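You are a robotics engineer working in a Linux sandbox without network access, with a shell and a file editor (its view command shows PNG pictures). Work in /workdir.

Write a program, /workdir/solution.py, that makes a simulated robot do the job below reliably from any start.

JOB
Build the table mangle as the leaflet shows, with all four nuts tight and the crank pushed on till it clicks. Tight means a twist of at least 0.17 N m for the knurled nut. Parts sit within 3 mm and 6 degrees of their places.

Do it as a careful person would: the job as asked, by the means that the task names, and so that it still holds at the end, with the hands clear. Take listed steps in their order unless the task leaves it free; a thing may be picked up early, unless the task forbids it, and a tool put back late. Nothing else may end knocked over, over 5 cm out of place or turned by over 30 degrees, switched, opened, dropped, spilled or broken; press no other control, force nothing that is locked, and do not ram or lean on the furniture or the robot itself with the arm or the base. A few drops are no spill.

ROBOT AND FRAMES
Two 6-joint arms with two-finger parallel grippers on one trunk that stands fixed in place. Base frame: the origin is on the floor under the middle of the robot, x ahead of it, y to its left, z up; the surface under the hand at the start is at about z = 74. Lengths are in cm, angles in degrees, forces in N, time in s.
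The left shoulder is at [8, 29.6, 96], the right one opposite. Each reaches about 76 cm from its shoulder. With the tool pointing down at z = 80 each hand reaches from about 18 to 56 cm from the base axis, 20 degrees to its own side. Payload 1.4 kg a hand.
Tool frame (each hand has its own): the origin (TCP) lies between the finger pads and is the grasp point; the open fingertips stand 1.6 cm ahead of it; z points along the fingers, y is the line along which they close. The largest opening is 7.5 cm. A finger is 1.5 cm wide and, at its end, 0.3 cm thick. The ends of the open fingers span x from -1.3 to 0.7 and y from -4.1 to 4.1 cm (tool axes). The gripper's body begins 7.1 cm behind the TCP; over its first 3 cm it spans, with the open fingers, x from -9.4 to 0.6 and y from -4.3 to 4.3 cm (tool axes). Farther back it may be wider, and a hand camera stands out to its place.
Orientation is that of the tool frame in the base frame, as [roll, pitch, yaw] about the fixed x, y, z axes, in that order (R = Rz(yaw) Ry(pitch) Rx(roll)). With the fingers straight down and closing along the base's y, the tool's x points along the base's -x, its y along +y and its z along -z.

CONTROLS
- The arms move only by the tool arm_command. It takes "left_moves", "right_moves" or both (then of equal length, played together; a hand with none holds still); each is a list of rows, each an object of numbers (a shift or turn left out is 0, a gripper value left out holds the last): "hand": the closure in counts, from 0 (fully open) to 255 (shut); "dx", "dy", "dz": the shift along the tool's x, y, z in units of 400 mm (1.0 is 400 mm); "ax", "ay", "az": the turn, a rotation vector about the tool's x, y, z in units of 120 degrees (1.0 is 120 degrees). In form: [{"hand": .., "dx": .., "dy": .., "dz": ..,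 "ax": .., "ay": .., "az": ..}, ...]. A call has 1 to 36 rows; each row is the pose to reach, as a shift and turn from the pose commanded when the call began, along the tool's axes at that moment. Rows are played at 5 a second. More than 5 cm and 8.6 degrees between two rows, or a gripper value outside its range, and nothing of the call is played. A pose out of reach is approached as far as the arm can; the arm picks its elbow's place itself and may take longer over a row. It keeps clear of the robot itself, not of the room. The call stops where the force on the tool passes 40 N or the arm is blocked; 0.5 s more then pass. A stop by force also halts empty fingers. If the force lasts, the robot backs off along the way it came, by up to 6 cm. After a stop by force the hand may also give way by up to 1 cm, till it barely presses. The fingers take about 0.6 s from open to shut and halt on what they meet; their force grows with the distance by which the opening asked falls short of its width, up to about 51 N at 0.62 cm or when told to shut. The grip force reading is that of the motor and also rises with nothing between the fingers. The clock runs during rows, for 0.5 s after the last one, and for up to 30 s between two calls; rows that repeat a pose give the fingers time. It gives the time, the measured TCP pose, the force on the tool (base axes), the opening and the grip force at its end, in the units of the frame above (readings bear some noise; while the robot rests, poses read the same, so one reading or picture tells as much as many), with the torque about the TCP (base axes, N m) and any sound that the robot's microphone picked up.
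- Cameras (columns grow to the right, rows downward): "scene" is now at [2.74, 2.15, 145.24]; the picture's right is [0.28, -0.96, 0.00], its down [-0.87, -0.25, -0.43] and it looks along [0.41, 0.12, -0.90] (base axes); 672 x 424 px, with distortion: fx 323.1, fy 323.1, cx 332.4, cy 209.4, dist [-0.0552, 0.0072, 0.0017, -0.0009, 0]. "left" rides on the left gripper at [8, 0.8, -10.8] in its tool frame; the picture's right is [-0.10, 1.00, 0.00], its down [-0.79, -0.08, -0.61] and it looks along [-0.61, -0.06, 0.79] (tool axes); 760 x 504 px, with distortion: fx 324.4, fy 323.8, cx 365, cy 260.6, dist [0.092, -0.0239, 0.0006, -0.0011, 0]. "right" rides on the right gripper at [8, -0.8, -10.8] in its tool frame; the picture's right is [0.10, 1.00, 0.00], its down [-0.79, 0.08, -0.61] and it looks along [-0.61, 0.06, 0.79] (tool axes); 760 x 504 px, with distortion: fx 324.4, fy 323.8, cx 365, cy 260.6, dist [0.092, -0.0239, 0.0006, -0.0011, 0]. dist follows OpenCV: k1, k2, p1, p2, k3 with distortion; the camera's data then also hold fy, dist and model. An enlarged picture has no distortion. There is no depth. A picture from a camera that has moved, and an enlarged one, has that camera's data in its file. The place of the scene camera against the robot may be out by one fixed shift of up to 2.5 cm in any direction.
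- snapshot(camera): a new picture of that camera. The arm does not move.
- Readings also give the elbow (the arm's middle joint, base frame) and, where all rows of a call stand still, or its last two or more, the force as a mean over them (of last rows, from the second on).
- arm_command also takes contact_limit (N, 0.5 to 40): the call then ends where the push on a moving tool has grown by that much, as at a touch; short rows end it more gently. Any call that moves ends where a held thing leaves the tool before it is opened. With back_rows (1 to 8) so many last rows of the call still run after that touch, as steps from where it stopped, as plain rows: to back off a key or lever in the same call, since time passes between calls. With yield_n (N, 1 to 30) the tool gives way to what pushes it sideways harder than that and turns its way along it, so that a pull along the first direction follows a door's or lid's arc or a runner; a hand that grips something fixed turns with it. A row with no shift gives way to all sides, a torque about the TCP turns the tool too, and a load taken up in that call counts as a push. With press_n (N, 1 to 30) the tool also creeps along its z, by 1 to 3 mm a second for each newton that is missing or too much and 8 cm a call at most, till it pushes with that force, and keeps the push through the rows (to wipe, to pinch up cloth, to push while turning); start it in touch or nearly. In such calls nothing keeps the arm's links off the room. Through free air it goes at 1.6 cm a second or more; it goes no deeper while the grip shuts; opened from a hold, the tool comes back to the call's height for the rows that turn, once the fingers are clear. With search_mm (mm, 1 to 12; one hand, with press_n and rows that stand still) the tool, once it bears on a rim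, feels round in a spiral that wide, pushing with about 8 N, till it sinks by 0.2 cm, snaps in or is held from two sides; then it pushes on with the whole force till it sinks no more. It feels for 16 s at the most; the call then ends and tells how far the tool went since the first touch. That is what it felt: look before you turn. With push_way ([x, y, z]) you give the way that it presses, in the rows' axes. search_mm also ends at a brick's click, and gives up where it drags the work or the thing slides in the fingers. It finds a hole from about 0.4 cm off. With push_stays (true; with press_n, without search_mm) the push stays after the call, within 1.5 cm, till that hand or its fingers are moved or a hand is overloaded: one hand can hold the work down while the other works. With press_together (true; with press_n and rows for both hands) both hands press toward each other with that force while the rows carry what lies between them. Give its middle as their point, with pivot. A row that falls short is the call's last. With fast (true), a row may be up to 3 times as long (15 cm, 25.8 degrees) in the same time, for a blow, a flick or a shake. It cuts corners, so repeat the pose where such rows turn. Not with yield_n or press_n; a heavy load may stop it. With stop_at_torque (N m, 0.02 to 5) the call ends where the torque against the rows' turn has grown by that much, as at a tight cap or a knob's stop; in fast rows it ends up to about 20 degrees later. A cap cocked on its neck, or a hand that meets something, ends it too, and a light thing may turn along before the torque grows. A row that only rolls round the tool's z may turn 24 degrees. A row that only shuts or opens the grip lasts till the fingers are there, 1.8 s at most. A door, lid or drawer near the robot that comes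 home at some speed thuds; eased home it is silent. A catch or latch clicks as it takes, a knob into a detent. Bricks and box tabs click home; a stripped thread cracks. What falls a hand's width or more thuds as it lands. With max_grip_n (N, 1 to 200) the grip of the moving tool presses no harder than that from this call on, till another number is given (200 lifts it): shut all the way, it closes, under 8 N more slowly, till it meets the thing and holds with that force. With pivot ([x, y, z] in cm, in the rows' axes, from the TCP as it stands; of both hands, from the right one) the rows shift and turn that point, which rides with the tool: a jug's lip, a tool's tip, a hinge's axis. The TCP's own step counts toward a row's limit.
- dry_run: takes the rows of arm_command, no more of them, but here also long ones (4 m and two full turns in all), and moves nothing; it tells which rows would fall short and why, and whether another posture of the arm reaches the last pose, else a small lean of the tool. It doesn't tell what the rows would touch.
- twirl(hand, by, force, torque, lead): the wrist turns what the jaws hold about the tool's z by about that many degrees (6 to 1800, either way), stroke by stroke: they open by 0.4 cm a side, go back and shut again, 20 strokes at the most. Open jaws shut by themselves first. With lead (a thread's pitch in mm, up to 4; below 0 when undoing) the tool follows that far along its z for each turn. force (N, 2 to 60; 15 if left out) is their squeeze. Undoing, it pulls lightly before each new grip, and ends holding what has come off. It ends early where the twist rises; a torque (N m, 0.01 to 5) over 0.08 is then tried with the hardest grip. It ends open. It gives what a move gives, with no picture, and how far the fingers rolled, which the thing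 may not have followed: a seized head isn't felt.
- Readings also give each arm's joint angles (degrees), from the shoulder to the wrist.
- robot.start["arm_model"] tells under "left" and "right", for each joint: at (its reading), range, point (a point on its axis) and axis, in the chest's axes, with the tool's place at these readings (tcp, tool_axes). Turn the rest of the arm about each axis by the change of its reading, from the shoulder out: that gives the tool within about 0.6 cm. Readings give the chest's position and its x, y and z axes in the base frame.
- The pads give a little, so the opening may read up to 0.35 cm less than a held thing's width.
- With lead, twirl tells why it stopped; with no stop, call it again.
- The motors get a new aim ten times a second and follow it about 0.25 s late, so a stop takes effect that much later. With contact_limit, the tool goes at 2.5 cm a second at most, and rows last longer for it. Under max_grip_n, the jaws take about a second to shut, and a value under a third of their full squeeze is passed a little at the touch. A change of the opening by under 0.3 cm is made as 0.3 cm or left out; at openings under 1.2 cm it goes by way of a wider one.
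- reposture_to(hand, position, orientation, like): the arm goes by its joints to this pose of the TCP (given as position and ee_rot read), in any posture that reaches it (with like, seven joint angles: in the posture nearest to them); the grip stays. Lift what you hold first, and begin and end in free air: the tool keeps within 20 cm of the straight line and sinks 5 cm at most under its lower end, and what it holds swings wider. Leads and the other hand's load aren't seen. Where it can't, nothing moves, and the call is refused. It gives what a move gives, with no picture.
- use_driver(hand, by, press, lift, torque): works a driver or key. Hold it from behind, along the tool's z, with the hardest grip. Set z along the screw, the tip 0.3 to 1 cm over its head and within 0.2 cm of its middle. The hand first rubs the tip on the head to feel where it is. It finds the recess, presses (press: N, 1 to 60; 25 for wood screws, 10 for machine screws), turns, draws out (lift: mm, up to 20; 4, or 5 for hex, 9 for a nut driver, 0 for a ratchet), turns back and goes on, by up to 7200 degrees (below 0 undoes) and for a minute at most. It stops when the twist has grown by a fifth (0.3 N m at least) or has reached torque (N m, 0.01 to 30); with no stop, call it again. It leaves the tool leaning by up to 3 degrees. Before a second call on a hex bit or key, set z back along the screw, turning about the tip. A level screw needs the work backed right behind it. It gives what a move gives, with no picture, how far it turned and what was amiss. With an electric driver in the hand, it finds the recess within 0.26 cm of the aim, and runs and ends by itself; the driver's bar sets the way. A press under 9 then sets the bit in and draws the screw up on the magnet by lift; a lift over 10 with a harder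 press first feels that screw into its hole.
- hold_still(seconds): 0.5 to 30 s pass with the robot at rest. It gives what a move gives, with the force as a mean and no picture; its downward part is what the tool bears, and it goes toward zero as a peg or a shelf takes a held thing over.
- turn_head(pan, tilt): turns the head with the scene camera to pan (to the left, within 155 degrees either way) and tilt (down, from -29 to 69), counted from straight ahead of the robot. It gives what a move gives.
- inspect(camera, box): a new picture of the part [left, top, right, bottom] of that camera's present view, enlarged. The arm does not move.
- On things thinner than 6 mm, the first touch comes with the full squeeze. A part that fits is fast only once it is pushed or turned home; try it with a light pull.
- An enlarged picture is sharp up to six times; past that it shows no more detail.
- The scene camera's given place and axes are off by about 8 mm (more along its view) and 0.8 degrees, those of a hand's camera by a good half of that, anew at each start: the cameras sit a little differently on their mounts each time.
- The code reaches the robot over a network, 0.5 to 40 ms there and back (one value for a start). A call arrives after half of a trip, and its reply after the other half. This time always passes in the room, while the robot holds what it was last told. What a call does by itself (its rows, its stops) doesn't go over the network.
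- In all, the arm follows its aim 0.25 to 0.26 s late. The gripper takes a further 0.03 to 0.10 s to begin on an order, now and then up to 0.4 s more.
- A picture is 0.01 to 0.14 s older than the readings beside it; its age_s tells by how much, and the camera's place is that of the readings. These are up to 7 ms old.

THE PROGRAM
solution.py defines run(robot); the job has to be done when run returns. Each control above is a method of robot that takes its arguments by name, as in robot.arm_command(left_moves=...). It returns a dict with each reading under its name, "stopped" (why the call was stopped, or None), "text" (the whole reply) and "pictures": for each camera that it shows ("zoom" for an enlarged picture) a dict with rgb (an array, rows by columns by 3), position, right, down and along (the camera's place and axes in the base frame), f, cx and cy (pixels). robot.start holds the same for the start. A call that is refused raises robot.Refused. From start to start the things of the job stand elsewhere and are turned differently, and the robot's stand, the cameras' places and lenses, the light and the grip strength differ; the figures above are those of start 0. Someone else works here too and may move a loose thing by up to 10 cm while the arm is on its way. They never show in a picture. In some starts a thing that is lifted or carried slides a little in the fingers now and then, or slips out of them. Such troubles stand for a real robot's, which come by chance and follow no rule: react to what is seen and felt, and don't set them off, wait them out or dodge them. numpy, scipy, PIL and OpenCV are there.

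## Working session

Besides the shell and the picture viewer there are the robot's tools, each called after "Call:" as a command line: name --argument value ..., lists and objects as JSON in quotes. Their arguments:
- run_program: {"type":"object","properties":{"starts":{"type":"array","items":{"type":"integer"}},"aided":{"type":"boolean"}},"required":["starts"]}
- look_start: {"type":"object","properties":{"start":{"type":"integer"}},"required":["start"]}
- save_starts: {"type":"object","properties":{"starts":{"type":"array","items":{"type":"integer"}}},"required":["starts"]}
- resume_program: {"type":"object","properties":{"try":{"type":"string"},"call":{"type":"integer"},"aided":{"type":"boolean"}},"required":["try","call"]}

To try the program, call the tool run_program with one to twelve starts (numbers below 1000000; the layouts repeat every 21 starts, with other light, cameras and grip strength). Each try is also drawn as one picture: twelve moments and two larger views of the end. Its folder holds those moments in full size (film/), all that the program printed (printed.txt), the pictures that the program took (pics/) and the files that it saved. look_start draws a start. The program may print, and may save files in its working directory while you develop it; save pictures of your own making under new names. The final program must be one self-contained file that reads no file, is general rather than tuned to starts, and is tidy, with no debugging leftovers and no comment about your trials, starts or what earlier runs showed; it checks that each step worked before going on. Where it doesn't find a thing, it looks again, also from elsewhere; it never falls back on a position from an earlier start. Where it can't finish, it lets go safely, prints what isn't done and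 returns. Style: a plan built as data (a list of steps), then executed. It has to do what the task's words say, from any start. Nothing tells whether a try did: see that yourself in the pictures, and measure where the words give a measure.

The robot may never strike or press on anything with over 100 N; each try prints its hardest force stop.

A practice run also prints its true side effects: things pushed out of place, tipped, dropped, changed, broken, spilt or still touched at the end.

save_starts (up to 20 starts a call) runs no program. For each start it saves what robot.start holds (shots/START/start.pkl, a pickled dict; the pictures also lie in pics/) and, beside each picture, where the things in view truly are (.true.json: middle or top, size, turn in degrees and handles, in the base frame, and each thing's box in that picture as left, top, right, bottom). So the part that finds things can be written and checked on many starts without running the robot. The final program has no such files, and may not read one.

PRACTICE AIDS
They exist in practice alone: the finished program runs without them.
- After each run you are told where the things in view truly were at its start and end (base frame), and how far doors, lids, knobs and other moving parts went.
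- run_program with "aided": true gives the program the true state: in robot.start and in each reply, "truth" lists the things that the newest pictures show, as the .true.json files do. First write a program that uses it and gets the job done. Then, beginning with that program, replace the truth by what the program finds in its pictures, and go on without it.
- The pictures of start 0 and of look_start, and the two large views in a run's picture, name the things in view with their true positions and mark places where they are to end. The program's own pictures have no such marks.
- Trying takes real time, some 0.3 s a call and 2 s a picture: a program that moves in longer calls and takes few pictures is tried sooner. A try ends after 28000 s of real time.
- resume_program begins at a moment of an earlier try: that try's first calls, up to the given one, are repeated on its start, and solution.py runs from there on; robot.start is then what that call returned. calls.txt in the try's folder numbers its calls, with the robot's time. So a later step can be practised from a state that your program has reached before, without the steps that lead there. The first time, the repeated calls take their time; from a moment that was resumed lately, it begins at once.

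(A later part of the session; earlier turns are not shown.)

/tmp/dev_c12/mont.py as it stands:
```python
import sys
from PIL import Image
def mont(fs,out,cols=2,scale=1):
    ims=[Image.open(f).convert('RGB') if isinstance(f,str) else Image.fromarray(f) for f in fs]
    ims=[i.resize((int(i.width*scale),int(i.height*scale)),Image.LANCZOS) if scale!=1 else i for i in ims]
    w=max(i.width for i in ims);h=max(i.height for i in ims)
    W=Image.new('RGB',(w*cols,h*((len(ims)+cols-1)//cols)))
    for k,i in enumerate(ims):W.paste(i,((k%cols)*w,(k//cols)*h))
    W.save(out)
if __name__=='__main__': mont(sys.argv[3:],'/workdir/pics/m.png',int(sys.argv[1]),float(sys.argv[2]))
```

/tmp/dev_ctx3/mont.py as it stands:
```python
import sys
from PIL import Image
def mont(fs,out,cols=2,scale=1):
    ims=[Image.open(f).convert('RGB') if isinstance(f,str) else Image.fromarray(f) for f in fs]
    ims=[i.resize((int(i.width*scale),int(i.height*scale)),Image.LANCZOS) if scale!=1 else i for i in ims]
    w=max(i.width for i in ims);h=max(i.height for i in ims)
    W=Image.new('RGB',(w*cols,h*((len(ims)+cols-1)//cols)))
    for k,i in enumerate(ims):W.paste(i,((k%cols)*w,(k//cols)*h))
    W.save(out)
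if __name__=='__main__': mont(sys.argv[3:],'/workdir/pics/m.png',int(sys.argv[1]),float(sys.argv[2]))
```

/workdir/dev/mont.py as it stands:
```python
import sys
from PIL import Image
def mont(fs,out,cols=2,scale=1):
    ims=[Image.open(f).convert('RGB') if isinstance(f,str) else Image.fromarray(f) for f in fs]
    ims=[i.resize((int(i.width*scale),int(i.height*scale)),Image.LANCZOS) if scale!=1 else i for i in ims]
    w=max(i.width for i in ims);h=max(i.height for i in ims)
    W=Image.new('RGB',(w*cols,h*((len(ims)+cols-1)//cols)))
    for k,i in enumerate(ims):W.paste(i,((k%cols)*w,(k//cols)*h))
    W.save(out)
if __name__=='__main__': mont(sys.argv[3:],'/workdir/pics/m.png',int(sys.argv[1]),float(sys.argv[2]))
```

```bash
cd /workdir/dev; cat find.py look.py
```

```text
from see import *

# ---------------------------------------------------------------- what is where

TABLE_MIDDLE = table_grid(1, (30, -20), (62, 65)).reshape(-1, 3)
ON_CRADLE = 0.9
FRAME_SIDES = Shape(FRAME.shape.solids[1:], spacing=5.)


class Stock:
    """The things that have been found, and the table that they lie on."""

    def __init__(self):
        self.things, self.outline, self.dropped = [], None, False
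        self.grid = table_grid(1.)
        self.seen = np.zeros(self.grid.shape[:2], bool)

    def of_kind(self, *kinds):
        return [t for t in self.things if t.kind in kinds]

    def missing(self, kinds=PARTS):
        return [kind for kind in kinds if len(self.of_kind(kind)) < kind.count]

    @property
    def frame(self):
        return self.of_kind(FRAME)[0]

    def set_frame(self, T):
        self.frame.T = T
        for thing in self.things:
            if thing.place is not None:
                thing.T = T @ thing.place

    def carry(self, T):
        """Moves the whole map."""
        for thing in self.things:
            thing.T = T @ thing.T
        self.outline = apply(T, section(self.outline, 2, TABLE))[:, :2]

    def in_frame(self, thing):
        """Whether a loose thing has come to lie in or on the frame."""
        return (np.abs(apply(inv(self.frame.T), thing.centre)[:2]) < (15, 7.5)).all() or thing.centre[2] > TABLE + 5

    def cover(self, thing):
        """The things that may hide parts of a thing."""
        return [(t.shape, t.T, 0.05) for t in self.things
                if t is not thing and np.linalg.norm(t.centre - thing.centre) < t.shape.radius + thing.shape.radius + 12]

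    def ground(self, points):
        """Points set down on the table, or on the flat things that lie there."""
        out = np.array(points, float)
        out[..., 2] = TABLE
        for thing in self.of_kind(PEG_BOARD, BOARD, CRADLE, FRAME):
            if thing.place is None:
                corners = thing.shape.solids[0].corners
                over = (np.abs(apply(inv(thing.T), out)[..., :2]) < corners.max(0)[:2]).all(-1)
                out[..., 2] = np.where(over, np.maximum(out[..., 2], thing.T[2, 3] + corners[:, 2].max()), out[..., 2])
        return out

    def screen(self, scan, *without):
        """Hides the known things in a scan, but for the flat ones that others may lie on."""
        for thing in self.things:
            flat = thing.kind in (BOARD, PEG_BOARD) and thing.place is None or thing.kind is PAN and self.dropped
            if thing not in without and not flat and not (thing.kind is CRADLE and self.missing(ROLLERS)):
                shape = FRAME_SIDES if thing.kind is FRAME and self.dropped else thing.shape
                scan.hide(shape, thing.T, 0.25 * scan.scale(thing.centre))

    def find_large(self, scan, kind, height=0.1):
        """Adds the missing things of one kind that a scan shows."""
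        step = 1.4 if kind is LEAFLET else 0.7
        spots = table_grid(step).reshape(-1, 3)
        spots = spots[(inset(self.outline, spots) > -3) & (self.ground(spots)[:, 2] < TABLE + 1.3)]
        uv = scan.view.project(spots + (0, 0, 1 if kind is FRAME else kind.shape.centre[2]))
        reach = 3 * scan.scale(scan.view.on_plane(scan.view.size / 2, TABLE)) if kind in (CRANK, RAIL) else 3
        painted = cv2.morphologyEx((scan.paint(kind.paint) & ~scan.hidden).astype(np.uint8), cv2.MORPH_OPEN, disc(2.5))
        spots = spots[(lookup(cv2.dilate(painted, np.ones((int(2 * reach),) * 2)), uv) > 0) & scan.view.inside(uv, -100)]
        if kind in ROLLERS:
            spots = spots + (0, 0, ON_CRADLE)
        found = scan.best(kind, spots, 0.7 * step, 7 + kind.count, height=height) if len(spots) else []
        trace('large', kind.name, *[t.score for t in found[:4]])  #DEV
        for thing in found:
            apart = all(np.linalg.norm(thing.centre - t.centre) > 4 for t in self.things if t.kind is not CRADLE)
            if kind in self.missing([kind]) and thing.score > 0.3 and apart:
                self.things.append(thing)
                if kind not in (BOARD, PEG_BOARD):
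                    scan.hide(thing.shape, thing.T, 0.25 * scan.scale(thing.centre))
        rollers = [t.T for t in self.of_kind(*ROLLERS) if t.place is None]
        if len(rollers) == 2 and gap(*rollers)[0] < 12 and self.missing([CRADLE]):
            middle = np.mean(rollers, 0)[:3, 3]
            self.things.append(Thing(CRADLE, on_table([middle[0], middle[1], heading(rollers[0][:, 0])])))
            scan.hide(CRADLE.shape, self.things[-1].T, 0.8 * scan.scale(middle))

    def sunk(self, thing):
        """How deep a thing reaches into the table or the flat things on it."""
        points = apply(thing.T, thing.shape.points[::7])
        flats = [t for t in self.of_kind(PEG_BOARD, BOARD) if t.place is None]
        return max([TABLE - points[:, 2].min()] + [-t.shape.distance(apply(inv(t.T), points)).min() for t in flats])

    def identify(self, scan, paint, point, spread, count=3):
        """The small part of some paint that fits best near a point: lying level, or else tipped on an edge."""
        steps = np.arange(-spread, spread + 0.01, 0.2)
        spots = self.ground(point + np.array([(a, b, 0) for a in steps for b in steps]))
        around = section(circle(1.8 + spread / 2), 2, 0)
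        uphill = (self.ground(point + around)[:, 2] - TABLE) @ around
        found = []
        for kind in [kind for kind in PARTS if kind.small and kind.paint == paint]:
            for height in np.unique(spots[:, 2].round(1)):
                found += [(t.score, t) for t in scan.best(kind, spots[spots[:, 2].round(1) == height], 0.2, count, height=0.01, tilt=0.3)]
            if np.linalg.norm(uphill) > 0.5 and kind is not SPRING and max(found, default=(0,), key=lambda f: f[0])[0] < 0.72:
                for angle in (14, 30):
                    tip = pose(rot(unit(np.cross(uphill, (0, 0, 1))) * math.radians(angle)))
                    found += [(t.score - 0.06, t) for t in scan.best(kind, spots * (1, 1, 0) + (0, 0, TABLE), 0.2, count, tip, 0.1, 10)]
        return max(found, key=lambda f: f[0] - 0.15 * (self.sunk(f[1]) > 0.35), default=(0, None))[1]

    def find_small(self, scan, enlarge=None):
        """Adds the missing small parts that a scan shows; enlarge gives a closer scan of a place."""
        found = []
        for paint in sorted({kind.paint for kind in self.missing() if kind.small}):
            for point in scan.blobs(paint):
                thing = self.identify(scan, paint, point, 1.)
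                if thing and thing.score > 0.15 and enlarge:
                    thing = self.identify(enlarge(thing.centre), paint, thing.centre, 0.6, 3)
                found += [thing] if thing else []
        found.sort(key=lambda t: -t.score)
        trace('small', *['%s %.2f' % (t.kind.name[:3], t.score) for t in found])  #DEV
        for thing in found:
            apart = all(np.linalg.norm(thing.centre - t.centre) > 1.7 for t in self.things if t.kind.small)
            if self.missing([thing.kind]) and thing.score > 0.3 and apart:
                self.things.append(thing)
from find import *

# ---------------------------------------------------------------- looking round

SCENE_TILES = [[x, y, x + 240, y + 151] for y in (0, 136, 273) for x in (0, 216, 432)]
LANDMARKS = (FRAME, BOARD, RAIL, PEG_BOARD, TOP_ROLLER, DRIVE_ROLLER)
LARGE = (RAIL, DRIVE_ROLLER, TOP_ROLLER, BOARD, PEG_BOARD, PAN, CRANK)
UNKNOWN_TABLE = Shape([box(16, 100, -70, 110, TABLE, TABLE + STUD_TOP + 1)])


class Lookout(Stock):
    """The robot's cameras and the arms that carry them."""

    def __init__(self, robot):
        super().__init__()
        self.robot, self.rng = robot, np.random.default_rng(1)
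        self.left, self.right = self.arms = Arm(robot, 'left'), Arm(robot, 'right')
        self.left.other, self.right.other = self.right, self.left
        self.scene = self.scene_tint = self.last_place = None
        self.scene_fix, self.frame_in_scene, self.sightings = np.eye(4), np.eye(4), []

    def relief(self, *without):
        if not self.things:
            return Relief([(UNKNOWN_TABLE, np.eye(4))])
        out = list(without) + [arm.held for arm in self.arms]
        return Relief([(t.shape, t.T) for t in self.things if t not in out])

    def carry(self, T):
        super().carry(T)
        self.scene_fix = T @ self.scene_fix
        self.sightings = [(arm, q, T @ seen, root) for arm, q, seen, root in self.sightings]

    def park(self, arm, swing=115):
        swing *= SIDES[arm.side]
        T = tool(swing, 8, 0, foot(arm.side) + apply(turn_z(swing), (21, 0, 5)))
        if gap(arm.T, T)[0] > 3:
            arm.travel(T, self.relief())

    def go(self, arm, T, opening=None, relief=None):
        """Takes an arm to a pose, with the other one out of its way."""
        other = arm.other
        if np.linalg.norm(other.balls()[:, None] - np.linspace(foot(arm.side), T[:3, 3], 6), axis=2).min() < 28:
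            self.park(other, 45)
        arm.travel(T, relief or self.relief(), opening)

    def scene_view(self, points=None, spare=2., shade=3.):
        """The whole scene in a sharp picture, or the part of it that shows some points.

        What lies less than shade from the arms counts as hidden."""
        if points is None:
            self.scene = self.robot.snapshot(camera='scene')['pictures']['scene']
            view = stitch(self.scene, [self.robot.inspect(camera='scene', box=b)['pictures']['zoom'] for b in SCENE_TILES])
        else:
            area = picture_box(self.scene, apply(inv(self.scene_fix @ View(self.scene).T), points), spare)
            view = View(self.robot.inspect(camera='scene', box=area)['pictures']['zoom'])
        view.T, view.cover = self.scene_fix @ view.T, [(ROBOT_BODY, np.eye(4), 0.5)] + self.left.bulk(shade) + self.right.bulk(shade)
        return view

    def scan(self, view, point, tint, *without, detail=22.):
        """Makes a view of the table near a point ready for a search for unknown things."""
        steps = np.arange(-1, 1, 0.02) * 0.6 * view.size[0] / view.f * np.linalg.norm(view.T[:3, 3] - point)
        region = np.array([(point[0] + a, point[1] + b, TABLE) for a in steps for b in steps])
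        scan = Scan(view.shrunk(detail * np.linalg.norm(view.T[:3, 3] - point) / view.f), region, tint)
        self.screen(scan, *without)
        return scan

    def map_table(self):
        """Finds the table and the large things on it with the scene camera."""
        for arm in self.arms:
            self.park(arm)
        ahead = heading(self.robot.start['pictures']['scene']['along'])
        for pan in (ahead, 20., 45., -5.):
            self.robot.turn_head(pan=float(pan), tilt=58.)
            view = self.scene_view(shade=1.5)
            cover, view.cover, self.things = view.cover, [], []
            scan = Scan(view, TABLE_MIDDLE)
            self.outline, self.scene_tint = scan.table(), scan.white[1:]
            for kind in (FRAME, LEAFLET, BOARD, PEG_BOARD, RAIL):
                self.find_large(scan, kind, 1.5)
            if self.of_kind(FRAME):
                break
        else:
            self.things = []
            raise Trouble('the frame is not to be seen')
        for _ in range(2):
            T = true_level(view, self.things) @ inv(view.T)
            self.carry(T)
            view.T = T @ view.T
        self.things, scan = [], Scan(view, TABLE_MIDDLE)
        for kind in (FRAME, LEAFLET):
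            self.find_large(scan, kind)
        shown = scan.table()
        scan.keep_to(shown)
        scan.hide_all(cover[1:])
        self.outline = cv2.boxPoints(cv2.minAreaRect(shown)).astype(float)
        for kind in LARGE:
            self.find_large(scan, kind)
        trace('map', *[t.kind.name for t in self.things], view=view, items=[(t.shape, t.T) for t in self.things])  #DEV
        if not self.of_kind(FRAME):
            self.things = []
            raise Trouble('the frame is not to be seen')

    def take_in(self, scan, enlarge, farthest):
        """Adds the missing things that a scan shows, and notes the bare table in it."""
        for kind in self.missing(LARGE):
            self.find_large(scan, kind, 0.3)
        self.find_small(scan, enlarge)
        low, high = scan.view.project(self.grid), scan.view.project(self.grid + (0, 0, 2))
        self.seen |= (scan.view.inside(low, 8) & scan.view.inside(high, 8) & ~lookup(scan.hidden, low) &
                      (np.linalg.norm(self.grid - scan.eye, axis=-1) < farthest))
        trace('missing', *[k.name for k in self.missing()], view=scan.view, items=[(t.shape, t.T) for t in self.things])  #DEV

    def survey(self):
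        """Checks the map against the scene camera and looks for what is missing."""
        for arm in self.arms:
            self.park(arm)
        view = self.scene_view()
        scan = Scan(view, TABLE_MIDDLE, self.scene_tint)
        self.screen(scan)
        scan.keep_to(self.outline)
        self.take_in(scan, lambda point: self.scan(self.scene_view(point[None]), point, self.scene_tint), 150)

    def refind_frame(self):
        """Looks for the frame afresh with the scene camera."""
        for arm in self.arms:
            self.park(arm)
        scan = Scan(self.scene_view(), TABLE_MIDDLE, self.scene_tint)
        spots = table_grid(0.7, self.frame.T[:2, 3] - 13, self.frame.T[:2, 3] + 13).reshape(-1, 3)
        found = scan.best(FRAME, spots, 0.5, 8)
        if found and found[0].score > 0.25:
            self.set_frame(on_table(level(FRAME.nearest(found[0].T, self.frame.T))))

    def take_stock(self, kinds):
        """Looks for the missing things of some kinds."""
        for search in (self.survey, lambda: self.sweep(kinds, self.last_place)):
            if self.missing(kinds):
                search()

    def viewpoints(self, arm, points, near, far, margin=3., n=4000):
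        """Reachable tool poses from which the camera sees most of some points, with their joint angles."""
        u, middle = self.rng.uniform, points.mean(0)
        outward = heading(middle - foot(arm.side))
        R = (spin(2, np.radians(outward + u(-115, 115, n))) @ spin(1, np.radians(u(-42, 25, n))) @
             spin(0, np.radians(u(-25, 25, n))) @ TOOL_DOWN[:3, :3])
        aim = apply(arm.mount, unit(np.c_[u(-0.3, 0.3, n), u(-0.3, 0.5, n), np.ones(n)]) * u(near, far, (n, 1)))
        T = np.tile(np.eye(4), (n, 1, 1))
        T[:, :3, :3], T[:, :3, 3] = R, middle - (R @ aim[..., None])[..., 0]
        q, room = arm.joints(T)
        T, q = T[room > 5], q[room > 5]
        ok = arm.free(q, self.relief(), FULL_OPENING, margin, shy=False)
        T, q = T[ok][:300], q[ok][:300]
        camera = View(arm.camera, arm.mount)
        uv = camera.pixels(apply(inv(T @ arm.mount), points))
        seen = camera.inside(uv, 15) & (lookup(camera.mask(hand(FULL_OPENING)[0], np.eye(4)), uv) == 0)
        eyes = np.repeat((T @ arm.mount)[:, :3, 3], len(points), 0)
        for shape, U in [(ROBOT_BODY, np.eye(4))] + [(t.shape, t.T) for t in self.things if not t.kind.small]:
            if shape.distance(apply(inv(U), points)).mean() > 0.3:
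                X = apply(inv(U), np.tile(points, (len(T), 1)))
                seen &= ~shape.blocks(X, apply(inv(U), eyes), 0.2).reshape(seen.shape)
        share = seen.mean(1)
        ok = (share > 0.85 * share.max(initial=0)) & (share > 0.2)
        return T[ok], q[ok]

    def visit(self, points, near, far, arms=None):
        """Brings a hand's camera to where it looks down on some points. Returns the arm, or None."""
        middle = points.mean(0)
        for arm in arms or sorted(self.arms, key=lambda a: np.linalg.norm(middle - foot(a.side)) - 8 * (a is self.left)):
            for stretch in (1, 1.6):
                T, q = self.viewpoints(arm, points, near, far * stretch) if arm.held is None else ([], [])
                if len(T):
                    rays = (T @ arm.mount)[:, :3, 3] - middle
                    cost = (np.abs(unit(rays)[:, 2] - 0.82) * 200 + np.linalg.norm(rays, axis=1) * 2 +
                            np.abs(q - arm.q)[:, 3:].max(1) / 4)
                    self.go(arm, T[np.argmin(cost)], FULL_OPENING)
                    return arm
        return None

    def sweep(self, kinds, near=None, looks=10):
        """Looks with the hands' cameras at the unseen parts of the table till some kinds are all found."""
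        reach = np.min([np.linalg.norm((self.grid - foot(side))[..., :2], axis=-1) for side in SIDES], 0)
        open_ = (inset(self.outline, self.grid) > -3) & (reach < 70) & (self.relief().under(self.grid, 0.6) < TABLE + 1.3 + 3 * self.dropped)
        for _ in range(looks):
            wanted = self.missing(kinds)
            unseen = open_ & ~self.seen
            if not wanted or not unseen.any():
                break
            likely = [near] if near is not None else [t.centre for t in self.things if t.kind.small == wanted[0].small]
            distance = np.linalg.norm(self.grid[:, :, None, :2] - np.array(likely + [foot('left')])[:, :2], axis=-1)
            weight = unseen * (0.02 + np.exp(-distance[..., :max(1, len(likely))].min(-1) / (8 if wanted[0].small else 25)))
            weight = cv2.GaussianBlur(weight, (0, 0), 3 if wanted[0].small else 6) * unseen
            middle = self.grid.reshape(-1, 3)[np.argmax(weight)]
            patch = unseen & (np.linalg.norm(self.grid - middle, axis=-1) < 10)
            points = self.grid[patch][::max(1, patch.sum() // 25)] + (0, 0, 1)
            open_ &= np.linalg.norm(self.grid - middle, axis=-1) > 5
            arm = self.visit(points, 22, 30)
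            if arm:
                view = arm.look(points, 5 if wanted[0].small else 14)
                self.take_in(self.scan(view, middle, arm.tint, detail=13),
                             lambda point: self.scan(arm.look(point[None], 3.5), point, arm.tint), 50)

    def sight(self, arm, thing, spread):
        """Finds a landmark although the camera may point some degrees wrong, and learns the arm's errors from it."""
        view = arm.look(apply(thing.T, thing.shape.corners), 1 + spread / 2)
        eye = shift(*view.T[:3, 3])
        grid = np.arange(-spread, spread + 0.1, 1.5)
        starts = [eye @ pose(rot(view.T[:3, :3] @ np.radians([a, b, 0]))) @ inv(eye) @ thing.T for a in grid for b in grid]
        score, T, information = best_fit([view], thing.shape, starts, stiffness(2, 3), 0.45, self.cover(thing))
        trace('sight', arm.side, thing.kind.name, score, gap(T, thing.T), view=view, items=[(thing.shape, T)])  #DEV
        if score < 0.42:
            return False
        A = adjoint(inv(view.tool) @ T)
        doubt = A @ (np.linalg.inv(information) + np.linalg.inv(stiffness(0.12, 0.25))) @ A.T
        root = np.linalg.cholesky(np.linalg.inv(doubt + np.linalg.inv(stiffness(0.08, 0.2)))).T
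        self.sightings.append((arm, view.q, thing.T @ inv(T) @ view.tool, root))
        if arm.tint is None:
            arm.tint = Scan(view, table_grid(0.5).reshape(-1, 3)).white[1:]
        self.carry(fit_errors(self.arms, self.sightings))
        return True

    def calibrate(self, arm, count):
        """Looks at landmarks from poses spread over the arm's reach."""
        marks = [t for t in self.of_kind(*LANDMARKS) if np.linalg.norm((t.centre - foot(arm.side))[:2]) < 62 or t is self.frame]
        for _ in range(count + 4):
            known = [s[1] for s in self.sightings if s[0] is arm]
            if len(known) >= count:
                break
            options = []
            for thing in [self.frame] if len(known) < 2 else self.rng.permutation(marks)[:3]:
                skin = apply(thing.T, thing.kind.skin[::len(thing.kind.skin) // 20])
                T, q = self.viewpoints(arm, skin, 20, 34 if known and thing is not self.frame else 55, 3. if known else 7.)
                apart = np.linalg.norm((q[:, None] - np.array(known + [arm.q])) * (2, 1, 1, 1, 1.5, 0.7), axis=2).min(1)
                options += [(a - np.abs(p - arm.q).max() / 5, U, thing) for a, U, p in zip(apart, T, q)]
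            if options:
                _, T, thing = max(options, key=lambda o: o[0])
                self.go(arm, T, FULL_OPENING)
                self.sight(arm, thing, 3 if len(known) > 1 else 9)
        if sum(s[0] is arm for s in self.sightings) < count / 2:
            raise Trouble(f'the {arm.side} camera does not find the things that the scene camera shows')
```

```bash
cd /workdir; W=150 ./L 046_start21 955 1225 ' (sided|room|rest|side|missing|small|frame|stroke|nut [.0-9]+ [-.0-9]+ #[0-9]+$|twists) ' | grep -v -E 'twists|stroke' | head -120
```

```text
c960 REPLY arm_command {'max_grip_n': 25.0, 'stop_at_torque': .18} t: 1797.3 | stopped in row 13 (left hand): the torque grew by the amount asked; the
c962 nut .71 .08 #331
c976   TRUE nut [12.56 2.96 20.90] 149.00 tilt 0 [20.10 21.70]
c976   TRUE nut [12.49 -2.84 20.90] 0 tilt 0 [20.10 21.70]
c977 STATE 14 t=1814 real=3035
c977 STEP 15 fit nut
c977 legs nut 1 7.94 left leans 45.00 -44.46 [34.76 -10.81 75.17] [26.35 10.83 94.88]
c980 refine nut .71 [-.06 -.01 .05] .31 #332
c980 confirm nut 0 0
c983 refine nut .60 [.01 -.09 .04] .05 #333
c985 gripped nut 2.20 50.90 [-.10 .01 .10 -.06 -.10 .26]
c987 REPLY arm_command {} t: 1831.8 | stopped in row 8 (left hand): the held thing left the tool; the commanded pose is now the measured one
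c987 TROUBLE the left arm was stopped: stopped in row 8 (left hand): the held thing left the tool; the commanded pose is now the measured one
c990 legs nut 2 16.43 left leans .03 0 [35.15 -6.52 75.17] [30.40 36.31 75.17]
c995 refine nut .67 [.03 .21 .04] .17 #335
c995 confirm nut .70 1.00 knurled nut .69 .06
c998 refine nut .68 [-.01 -.03 .05] .03 #336
c1000 TROUBLE the fingers met something on their way round the nut
c1000 legs nut 2 17.10 left leans 14.94 15.00 [35.18 -6.34 75.26] [52.40 13.69 75.17]
c1004 refine nut .76 [.02 .03 .04] .32 #337
c1004 collar True .02
c1004 confirm nut .78 1.00 knurled nut .76 .17
c1004 collar True .02
c1007 refine nut .76 [-.01 -.02 .02] .10 #338
c1009 gripped nut 2.18 51.80 [-.01 -.02 -.12 .23 0 -.24]
c1013 held nut .79 [.07 0 .19 -.01 -.03 0] #339
c1016 legs nut 1 7.94 left leans 45.00 -44.46 [52.00 13.00 75.17] [26.35 10.83 94.88]
c1020 refine nut .70 [-.65 .06 -.08] .57 #340
c1020 collar True .02
c1020 confirm nut .74 1.00 knurled nut .65 .18
c1020 collar True .02
c1023 refine nut .77 [0 -.02 -.08] .04 #341
c1025 gripped nut 2.17 51.10 [.01 -.09 -.08 .29 .18 -.04]
c1027 REPLY arm_command {} t: 1947.3 | stopped in row 5 (left hand): the held thing left the tool; the commanded pose is now the measured one
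c1027 TROUBLE the left arm was stopped: stopped in row 5 (left hand): the held thing left the tool; the commanded pose is now the measured one
c1030 legs nut 2 15.19 left leans -.01 0 [51.87 13.58 75.17] [57.40 30.31 75.17]
c1035 refine nut .34 [.30 .34 -.02] .94 #343
c1035 collar True .20
c1035 confirm nut .24 1.00 knurled nut .53 1.51
c1035 TROUBLE the nut lies otherwise than it seemed
c1035 legs nut 1 1.90 left leans -6.10 21.41 [52.29 14.05 75.04] [26.35 10.83 94.88]
c1039 refine nut .45 [.75 -.80 0] .43 #344
c1039 collar True .21
c1039 confirm nut .29 1.00 knurled nut .37 .94
c1039 TROUBLE the nut lies otherwise than it seemed
c1039 legs nut 1 .71 left leans -.01 -.59 [53.14 13.31 74.80] [26.35 10.83 94.88]
c1043 refine nut .56 [-.53 .56 -.02] .25 #345
c1043 collar True .35
c1043 confirm nut .46 1.00 knurled nut .39 .92
c1043 collar True .35
c1043 TROUBLE the nut lies the other way round
c1043 nudge nut .63 left [-12.12 -7.00 0] [1.81 .98 1.21] [.35 .18 -.92]
c1047 refine nut .37 [.06 .25 .04] .18 #346
c1047 collar True .27
c1047 confirm nut .30 1.00 knurled nut .33 2.83
c1047 TROUBLE the nut lies otherwise than it seemed
c1047 legs nut 1 .97 left leans 13.12 -14.54 [52.17 14.06 75.04] [26.35 10.83 94.88]
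c1050 refine nut .64 [.11 .06 -.01] .40 #347
c1050 collar True .31
c1050 confirm nut .53 .95 knurled nut .38 .10
c1050 collar True .30
c1050 TROUBLE the nut lies the other way round
c1050 legs nut 2 23.89 left leans -1.84 60 [52.28 14.12 75.03] [46.40 5.69 75.17]
c1053 refine nut .42 [1.13 -.69 .04] 1.06 #348
c1053 collar True .59
c1053 confirm nut .34 1.00 knurled nut .37 2.90
c1053 TROUBLE the nut lies otherwise than it seemed
c1053 FAILED 15 the nut lies otherwise than it seemed
c1054   TRUE nut [12.56 2.96 20.90] 149.00 tilt 0 [20.10 21.70]
c1054   TRUE nut [12.49 -2.84 20.90] 0 tilt 0 [20.10 21.70]
c1055 STATE 15 t=2033 real=3334
c1055 STEP 16 tighten nut
c1055 legs nut 1 .97 left leans 13.10 -14.54 [53.39 13.43 75.04] [26.35 10.83 94.88]
c1058 refine nut .60 [-.92 .57 -.03] .57 #349
c1058 collar True .12
c1058 confirm nut .52 .94 knurled nut .53 .07
c1058 collar True .15
c1061 refine nut .55 [-.12 .14 -.08] .13 #350
c1063 gripped nut 2.33 51.10 [-.07 .01 0 .12 -.05 .07]
c1069 held nut .53 [.10 .01 .08 -.02 -12.23 0] #351
c1070   ERR nut [-.23 -.07 -.13] tilt 14.66 [0, 48, 0]
c1070 align nut 1.95 .73 [.56 -.06 1.77 -.22 -14.31 .60] 
c1076 held nut .57 [.13 .02 .08 -.05 -13.99 -.01] #354
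c1077   ERR nut [-.17 -.15 -.10] tilt 1.01 [0, 53, 0]
c1077 align nut 1.05 .09 [.08 .04 1.08 .13 -.57 -.38] 
c1078 lower .15 [-.10 -.08 .63 -.36 .92 -.20] [-3.30 -.50 6.80]
c1082 held nut .54 [.07 0 .14 -.03 -13.63 0] #357
c1083   ERR nut [-.14 -.09 -.26] tilt 1.17 [0, 54, 0]
c1083 align nut 1.96 .17 [-.01 .10 1.82 -.13 1.57 -.26] 
c1087 held nut .55 [.06 .01 .17 -.12 -13.25 .10] #360
c1088   ERR nut [-.09 -.14 -.19] tilt .83 [0, 53, 0]
c1088 align nut 1.05 .16 [.17 .16 1.19 .35 -.25 .05] 
c1092 held nut .55 [.05 0 .18 -.10 -13.12 .10] #363
c1093   ERR nut [-.12 -.17 -.28] tilt .42 [0, 53, 0]
c1093 align nut 1.05 .14 [.11 0 .90 .05 .73 .11] 
c1094 lower .15 [-.11 -.10 .53 .17 .83 -.17] [-3.20 -.20 6.20]
c1099 lower .15 [-.16 -.09 .46 -.34 .64 .03] [-1.90 0 4.90]
c1104 lower .15 [-.02 -.11 .48 -.26 .74 -.11] [-1.90 -.70 4.00]
c1109 lower .15 [-.12 -.08 .46 -.32 .41 .05] [-1.30 .60 4.00]
c1114 lower .15 [-.09 -.09 .48 .01 .70 .05] [-2.10 1.10 4.70]
c1118 held nut .56 [.24 .01 .03 -.03 -13.99 0] #366
c1119   ERR nut [-.02 -.16 -.03] tilt 1.59 [0, 51, 0]
c1119 align nut 1.90 .31 [.30 .09 2.05 .44 -1.09 -.13] 
c1123 held nut .58 [.27 .02 -.01 -.03 -14.09 -.01] #369
c1124   ERR nut [-.07 -.18 -.03] tilt 1.16 [0, 51, 0]
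c1124 align nut 1.05 .05 [.21 .06 1.05 .31 -.72 .11] 
c1127 lower .15 [-.17 .39 .40 .95 .98 -.18] [-1.30 -.20 2.70]
c1128 lower -.02 [-.32 .38 .38 .97 1.48 -.18] [-1.60 -1.70 5.30]
c1130 held nut .30 [.31 -.01 .01 -.02 -14.17 .01] #372
c1130 held nut .44 [.11 0 -.20 0 -10.70 0] #373
c1131   ERR nut [-.08 -.09 -.54] tilt 5.56 [0, 91, 0]
c1131 in? [-.13 .41 .44 1.08 5.99 -.12]
c1136 lower .15 [-.35 .05 .52 .19 1.20 -.13] [-.70 -.90 4.50]
c1141 lower .15 [-.27 .04 .45 .15 .72 .15] [-1.50 .70 3.80]
c1146 lower .15 [-.12 -.12 .50 -.20 .67 -.05] [-3.10 -.60 8.00]
c1149 REPLY arm_command {} t: 2145.1 | heard: thud, thud
c1150 small
c1150 TROUBLE the nut has slipped out of the fingers
c1166 small
c1171 small
```

```bash
cd /workdir/dev; rm -f ../pics/m.png; python3 mont.py 4 0.5 ../runs/046_start21/dbg/{332,333,341,343,344,345,346,347,348,349,350,351}.jpg; cat parts.py
```

```text
from kin import *
from functools import lru_cache

# ---------------------------------------------------------------- the parts

TABLE = 74.
CHEEK, STUD, BOARD_PEG = 12.5, 2.9, 7.
BASE_TOP, SLOT_FLOOR, BRACKET_TOP, POST_TOP, SPACER_TOP, STUD_TOP = 1.4, 5.6, 8.39, 16.25, 19.31, 21.4
HALF_TURN = [np.eye(4), turn_z(180)]


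def frame_shape():
    solids = [prism(rounded(14.95, 7.43, 2), 2, 0.4, BASE_TOP, 'base')]
    for sx in (1, -1):
        x = sx * CHEEK
        solids.append(prism([(-6.16, BASE_TOP), (6.16, BASE_TOP), (4, SLOT_FLOOR), (-4, SLOT_FLOOR)], 0, x - 0.97, x + 0.97))
        for sy in (1, -1):
            post = [(0.9, SLOT_FLOOR), (4, SLOT_FLOOR), (4, 15.84), (3.7, POST_TOP), (1.12, POST_TOP), (0.9, 15.86)]
            bracket = [(4, 3.67), (9.38, 7.78), (9.38, BRACKET_TOP), (4, BRACKET_TOP)]
            solids.append(prism(np.array(post) * (sy, 1), 0, x - 0.97, x + 0.97))
            solids.append(prism(np.array(bracket) * (sy, 1), 0, x - 0.78, x + 0.78))
            solids += rod(2, (x, sy * STUD), 0.65, POST_TOP, SPACER_TOP, 'spacer')
            solids += rod(2, (x, sy * STUD), 0.29, SPACER_TOP, STUD_TOP, 'stud', (0, 0.1))
            solids += rod(2, (x, sy * BOARD_PEG), 0.37, BRACKET_TOP, 9.89, 'peg', (0, 0.14))
    return Shape(solids, spacing=0.2)


def bearing_solids(back, face):
    """Block with two flanges and a round seat in one face."""
    r, depth = 0.83, 0.37
    ys = np.linspace(-1, 1, 7) * math.sqrt(r * r - (r - depth) ** 2)
    zs = np.r_[face, face - np.sign(face - back) * (np.sqrt(r * r - ys ** 2) - r + depth), face]
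    solids = []
    for x0, x1, half in ((-1.07, 1.07, 0.79), (1.07, 1.47, 1.33), (-1.47, -1.07, 1.33)):
        y = np.r_[-half, ys, half]
        solids += [prism([(y[i], back), (y[i + 1], back), (y[i + 1], zs[i + 1]), (y[i], zs[i])], 0, x0, x1)
                   for i in range(8)]
    return solids


def roller_shape(long_end):
    solids = rod(0, (0, 0), 2.5, -10.8, 10.8, 'body', (0.2, 0.2)) + rod(0, (0, 0), 0.8, -10.8, -14.4, 'shaft', (0, 0.12))
    if long_end:
        solids += rod(0, (0, 0), 0.8, 10.8, 15.1, 'shaft') + rod(0, (0, 0), 0.6, 15.1, 17.2, 'shaft', (0, 0.12))
    else:
        solids += rod(0, (0, 0), 0.8, 10.8, 14.4, 'shaft', (0, 0.12))
    return Shape(solids, [ring(circle(1.7), 0, s * 10.8) for s in (1, -1)], spacing=0.2)


def rail_shape():
    x = np.linspace(-11.4, 11.4, 17)
    arch = np.r_[np.c_[x, 3.8 - 2.93 * (x / 11.4) ** 2], [(11.4, 0), (-11.4, 0)]]
    solids = [box(s * 11.4, s * 13.8, -4.1, 4.1, 0, 0.76, 'plate') for s in (1, -1)] + [prism(arch, 1, -0.72, 0.72)]
    holes = [ring(circle(0.36, (a * CHEEK, b * STUD)), 2, 0.76) for a in (1, -1) for b in (1, -1)]
    return Shape(solids, holes, spacing=0.15)


def pan_shape():
    wall = Solid(section(rounded(9.8, 2.55, 0.75), 2, 0), section(rounded(10, 2.75, 0.75), 2, 2))
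    return Shape([wall], [ring(rounded(9.8, 2.55, 0.55), 2, 2)], spacing=0.15, doubt=0.2)


def nut_shape():
    solids = rod(2, (0, 0), 0.71, 0, 0.55) + rod(2, (0, 0), 1.17, 0.55, 1.6, bevel=(0.05, 0.1))
    return Shape(solids, [ring(circle(0.33), 2, z) for z in (0, 1.6)], spacing=0.06)


def board_shape():
    holes = [ring(circle(0.44, (s * CHEEK, 0)), 2, 1.2) for s in (1, -1)]
    return Shape([box(-13.8, 13.8, -2.4, 2.4, 0, 1.2)], holes, spacing=0.15)


def crank_shape():
    arm = [(0.79, -1), (0.79, -6.08), (0, -6.63), (-0.79, -6.08), (-0.79, -1)]
    handle = [(2.9, 0.75), (3.4, 1.12), (5., 1.05), (7.7, 1.27), (8.85, 1.27), (9.45, 0.75)]
    solids = rod(0, (0, 0), 1.28, 0, 2.92, bevel=(0.06, 0.06)) + [prism(arm, 0, 2.25, 2.89)]
    solids += [cone(0, (0, -5.7), r0, r1, x0, x1, 'handle') for (x0, r0), (x1, r1) in zip(handle, handle[1:])]
    return Shape(solids, [ring(circle(0.74), 0, 0), ring(circle(1.28), 0, 2.12)], spacing=0.1)


def pinches(centres, closing, width, leans, depths=(0.65,), cost=0.):
    """Grips as (tool pose in the part's frame, width, cost). closing turns the tool about the centre."""
    return [(shift(*centre) @ closing @ tool(0, lean) @ shift(0.05, 0, -depth), width, cost + 0.3 * i + 0.4 * j)
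            for i, centre in enumerate(centres) for lean in leans for j, depth in enumerate(depths)]


@lru_cache(None)
def finger_skin(opening):
    return skin([s for s in fingers(opening) if s.tag == 'finger'], 0.6)


def set_down(shape, T):
    """A pose shifted so that the shape stands on the level plane with its middle over the origin."""
    return shift(*-apply(T, shape.centre)[:2], -apply(T, shape.corners)[:, 2].min()) @ T


class Kind:
    """A sort of thing: its shape and paint, the turns that leave it unchanged, its grips and how it can lie."""

    def __init__(self, name, count, shape, paint, turns, grips=(), ups=((0, 0, 1),), spare=1.6):
        self.name, self.count, self.shape, self.paint, self.turns = name, count, shape, paint, np.array(turns)
        grips = [g for g in grips if shape.distance(apply(g[0], finger_skin(g[1] + 0.4))).min() > 0]
        self.grips, self.widths, self.costs = (np.array([g[k] for g in grips]) for k in range(3))
        self.spare, self.small = spare, shape.radius < 4
        self.skin = skin(shape.solids, 0.9)
        self.rests = [set_down(shape, pose(Rotation.align_vectors([(0, 0, 1)], [up])[0].as_matrix())) for up in unit(ups)]
        self.stands = [T for T in self.rests if np.abs(T[2, :3]).max() > 0.99]

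    def turned_over(self, T):
        return T @ shift(z=self.shape.hi[2]) @ turn_x(180)

    def nearest(self, T, other):
        """Of the poses that look the same as T, the one that is turned least from another."""
        T = min(T @ self.turns, key=lambda U: gap(U, other)[1])
        axis = np.abs(unit(rvec(self.turns[1]))) if len(self.turns) > 2 else np.zeros(3)
        return T @ pose(rot(axis * rvec(inv(T) @ other)))

    def yaws(self, rest, step):
        """Headings that all give a different look in one way of lying."""
        same = sum(abs((rest @ T @ inv(rest))[2, 2] - 1) < 1e-6 for T in self.turns)
        return np.linspace(0, 360 / same, math.ceil(360 / same / step), endpoint=False) if same < 8 else [0.]


ANY_LEAN, SOME_LEAN = range(-165, 181, 15), range(-30, 46, 5)
ABOUT_X, ABOUT_Z = [turn_x(a) for a in range(0, 360, 15)], [turn_z(a) for a in range(0, 360, 15)]
ALONG = [(x, 0) for x in (0, 2, -2, 4, -4)]
STRAIGHT, ACROSS = np.eye(4), turn_z(90)
BLOCK_UPS = [(0, 0, 1), (0, 1, 0), (1, 0, 0)]
WOOD_HEIGHT = 2.2

FRAME = Kind('frame', 1, frame_shape(), 'red', HALF_TURN,
             [(T @ grip, width, cost) for T in HALF_TURN for s in (1, -1) for grip, width, cost in
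              pinches([(s * CHEEK, -BOARD_PEG, 7.1)], ACROSS, 1.6, (43, 50, 57), (0.3,)) +
              pinches([(s * CHEEK, BOARD_PEG, 7.1)], ACROSS, 1.6, (-30, -45), (0.3,)) +
              pinches([(s * CHEEK, -2.6, 12)], ACROSS, 2., (50, 60, 70), (0.2,), 1.) +
              pinches([(s * CHEEK, 2.6, 12)], ACROSS, 2., (-30, -45), (0.2,), 1.) +
              pinches([(-CHEEK, s * 2.45, 12.2)], STRAIGHT, 3.1, (62,), (-0.4,), 1.5) +
              pinches([(-CHEEK, s * 2.45, 14.)], STRAIGHT, 3.1, (40,), (0.,), 2.) +
              pinches([(CHEEK, s * 2.45, 12)], STRAIGHT, 3.1, (-35, -45), (0.,), 1.5)], spare=1.1)
PAN = Kind('drip pan', 1, pan_shape(), 'white', HALF_TURN,
           [g for lean in SOME_LEAN for g in pinches([(x + lean / 5.7, 0, 1.2) for x in (-0.2, 0.7, 0.05, 0.45, -0.5, 1.)], STRAIGHT, 5.4, [lean])],
           spare=1.8)
WOOD = Kind('wooden bearing', 2, Shape(bearing_solids(0, WOOD_HEIGHT), spacing=0.07), 'brown', HALF_TURN,
            pinches([(0, 0, 1.3), (0, 0, 1.65), (0, 0, 0.9)], ACROSS, 3., ANY_LEAN, (0.65, 1.)) +
            pinches([(1.1, 0, 1.1), (-1.1, 0, 1.1)], STRAIGHT, 2.8, ANY_LEAN, (0.65, 1.), 1.), BLOCK_UPS)
BRASS = Kind('brass bearing', 2, Shape(bearing_solids(3.03, 0.05) + rod(2, (0, 0), 0.46, 3.03, 4.23, bevel=(0, 0.12)), spacing=0.07),
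             'brass', HALF_TURN, pinches([(0, 0, 2.), (0, 0, 2.4), (0, 0, 1.5)], ACROSS, 3., ANY_LEAN, (0.65, 1.)) +
             pinches([(1.1, 0, 1.6), (-1.1, 0, 1.6)], STRAIGHT, 2.8, ANY_LEAN, (0.65, 1.), 1.), BLOCK_UPS)
DRIVE_ROLLER = Kind('drive roller', 1, roller_shape(True), 'black', ABOUT_X,
                    [g for flip in HALF_TURN for g in pinches([(x, 0, 0) for x in (0.3, 1.8, -1.2)], flip, 5., SOME_LEAN, (0.,))])
TOP_ROLLER = Kind('top roller', 1, roller_shape(False), 'cream', ABOUT_X + [turn_z(180) @ T for T in ABOUT_X],
                  pinches([(x, 0, 0) for x in (0, 1.5, -1.5)], STRAIGHT, 5., SOME_LEAN, (0.,)))
SPRING = Kind('spring', 2, Shape(rod(2, (0, 0), 0.88, 0, 2.6, bevel=(0.07, 0.07)), [ring(circle(0.61), 2, z) for z in (0, 2.6)],
                                 spacing=0.06, doubt=0.25),
              'steel', ABOUT_Z + [shift(z=2.6) @ turn_x(180) @ T for T in ABOUT_Z],
              [g for lean in (*range(-90, 91, 15), 23, 50) for g in
               pinches([(0, 0, 1.7), (0, 0, 1.3)], STRAIGHT, 1.8, [lean], (0.5, 0.9), min(3, ((lean - 38) / 12) ** 2))],
              [(0, 0, 1), (1, 0, 0)])
RAIL = Kind('top rail', 1, rail_shape(), 'red', HALF_TURN,
            pinches([(x, y, 2.7) for x, y in ALONG], STRAIGHT, 1.45, SOME_LEAN))
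NUT = Kind('knurled nut', 4, nut_shape(), 'brass', ABOUT_Z, pinches([(0, 0, 1.1)], STRAIGHT, 2.35, (*ANY_LEAN, 8, 22, 48.5), (0.6, 0.85)),
           [(0, 0, 1), (0.47, 0, 0.88), (1, 0, 0), (0, 0, -1)])
BOARD = Kind('feed board', 2, board_shape(), 'pine', HALF_TURN,
             pinches([(x, y, 0.75) for x, y in ALONG], STRAIGHT, 4.8, SOME_LEAN, (0.95, 1.25)))
CRANK = Kind('crank', 1, crank_shape(), 'black', [np.eye(4)],
             [g for a in (90, -90) for flip in HALF_TURN for g in
              pinches([(x, 0, -5.7) for x in (6.2, 5, 8)], turn_x(a) @ flip, 2.3, SOME_LEAN, (0.6,))], [(0, 1, 0), (0, -1, 0)])
SHAFT_END = Shape(rod(0, (0, 0), 0.8, -13.6, -14.47, bevel=(0, 0.12)), spacing=0.05)
ROLLERS = (DRIVE_ROLLER, TOP_ROLLER)
PARTS = [FRAME, RAIL, DRIVE_ROLLER, TOP_ROLLER, BOARD, PAN, CRANK, BRASS, NUT, WOOD, SPRING]

PEG_BOARD = Kind('peg board', 1, Shape([box(-13, 13, -4.9, 4.9, 0, 0.9)]), 'oak', HALF_TURN)
CRADLE = Kind('cradle', 1, Shape([box(-6.4, 6.4, -7.7, 7.7, 0, 0.9), box(-5.8, 5.8, -7, 7, 0.9, 1.2, drawn=False)]),
              'brown', HALF_TURN)
LEAFLET = Kind('leaflet', 1, Shape([prism([(0, 0), (15, 26.1), (15.1, 26.1), (20, 0)], 1, -21, 21)], spacing=0.5),
               'cream', [np.eye(4)])
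FIXTURES = [LEAFLET, PEG_BOARD, CRADLE]


class Thing:
    """A thing in the room. A fitted part has a place in the frame's coordinates and moves with it."""

    def __init__(self, kind, T, score=0.):
        self.kind, self.shape, self.T, self.score, self.place = kind, kind.shape, T, score, None

    @property
    def centre(self):
        return apply(self.T, self.shape.centre)
```

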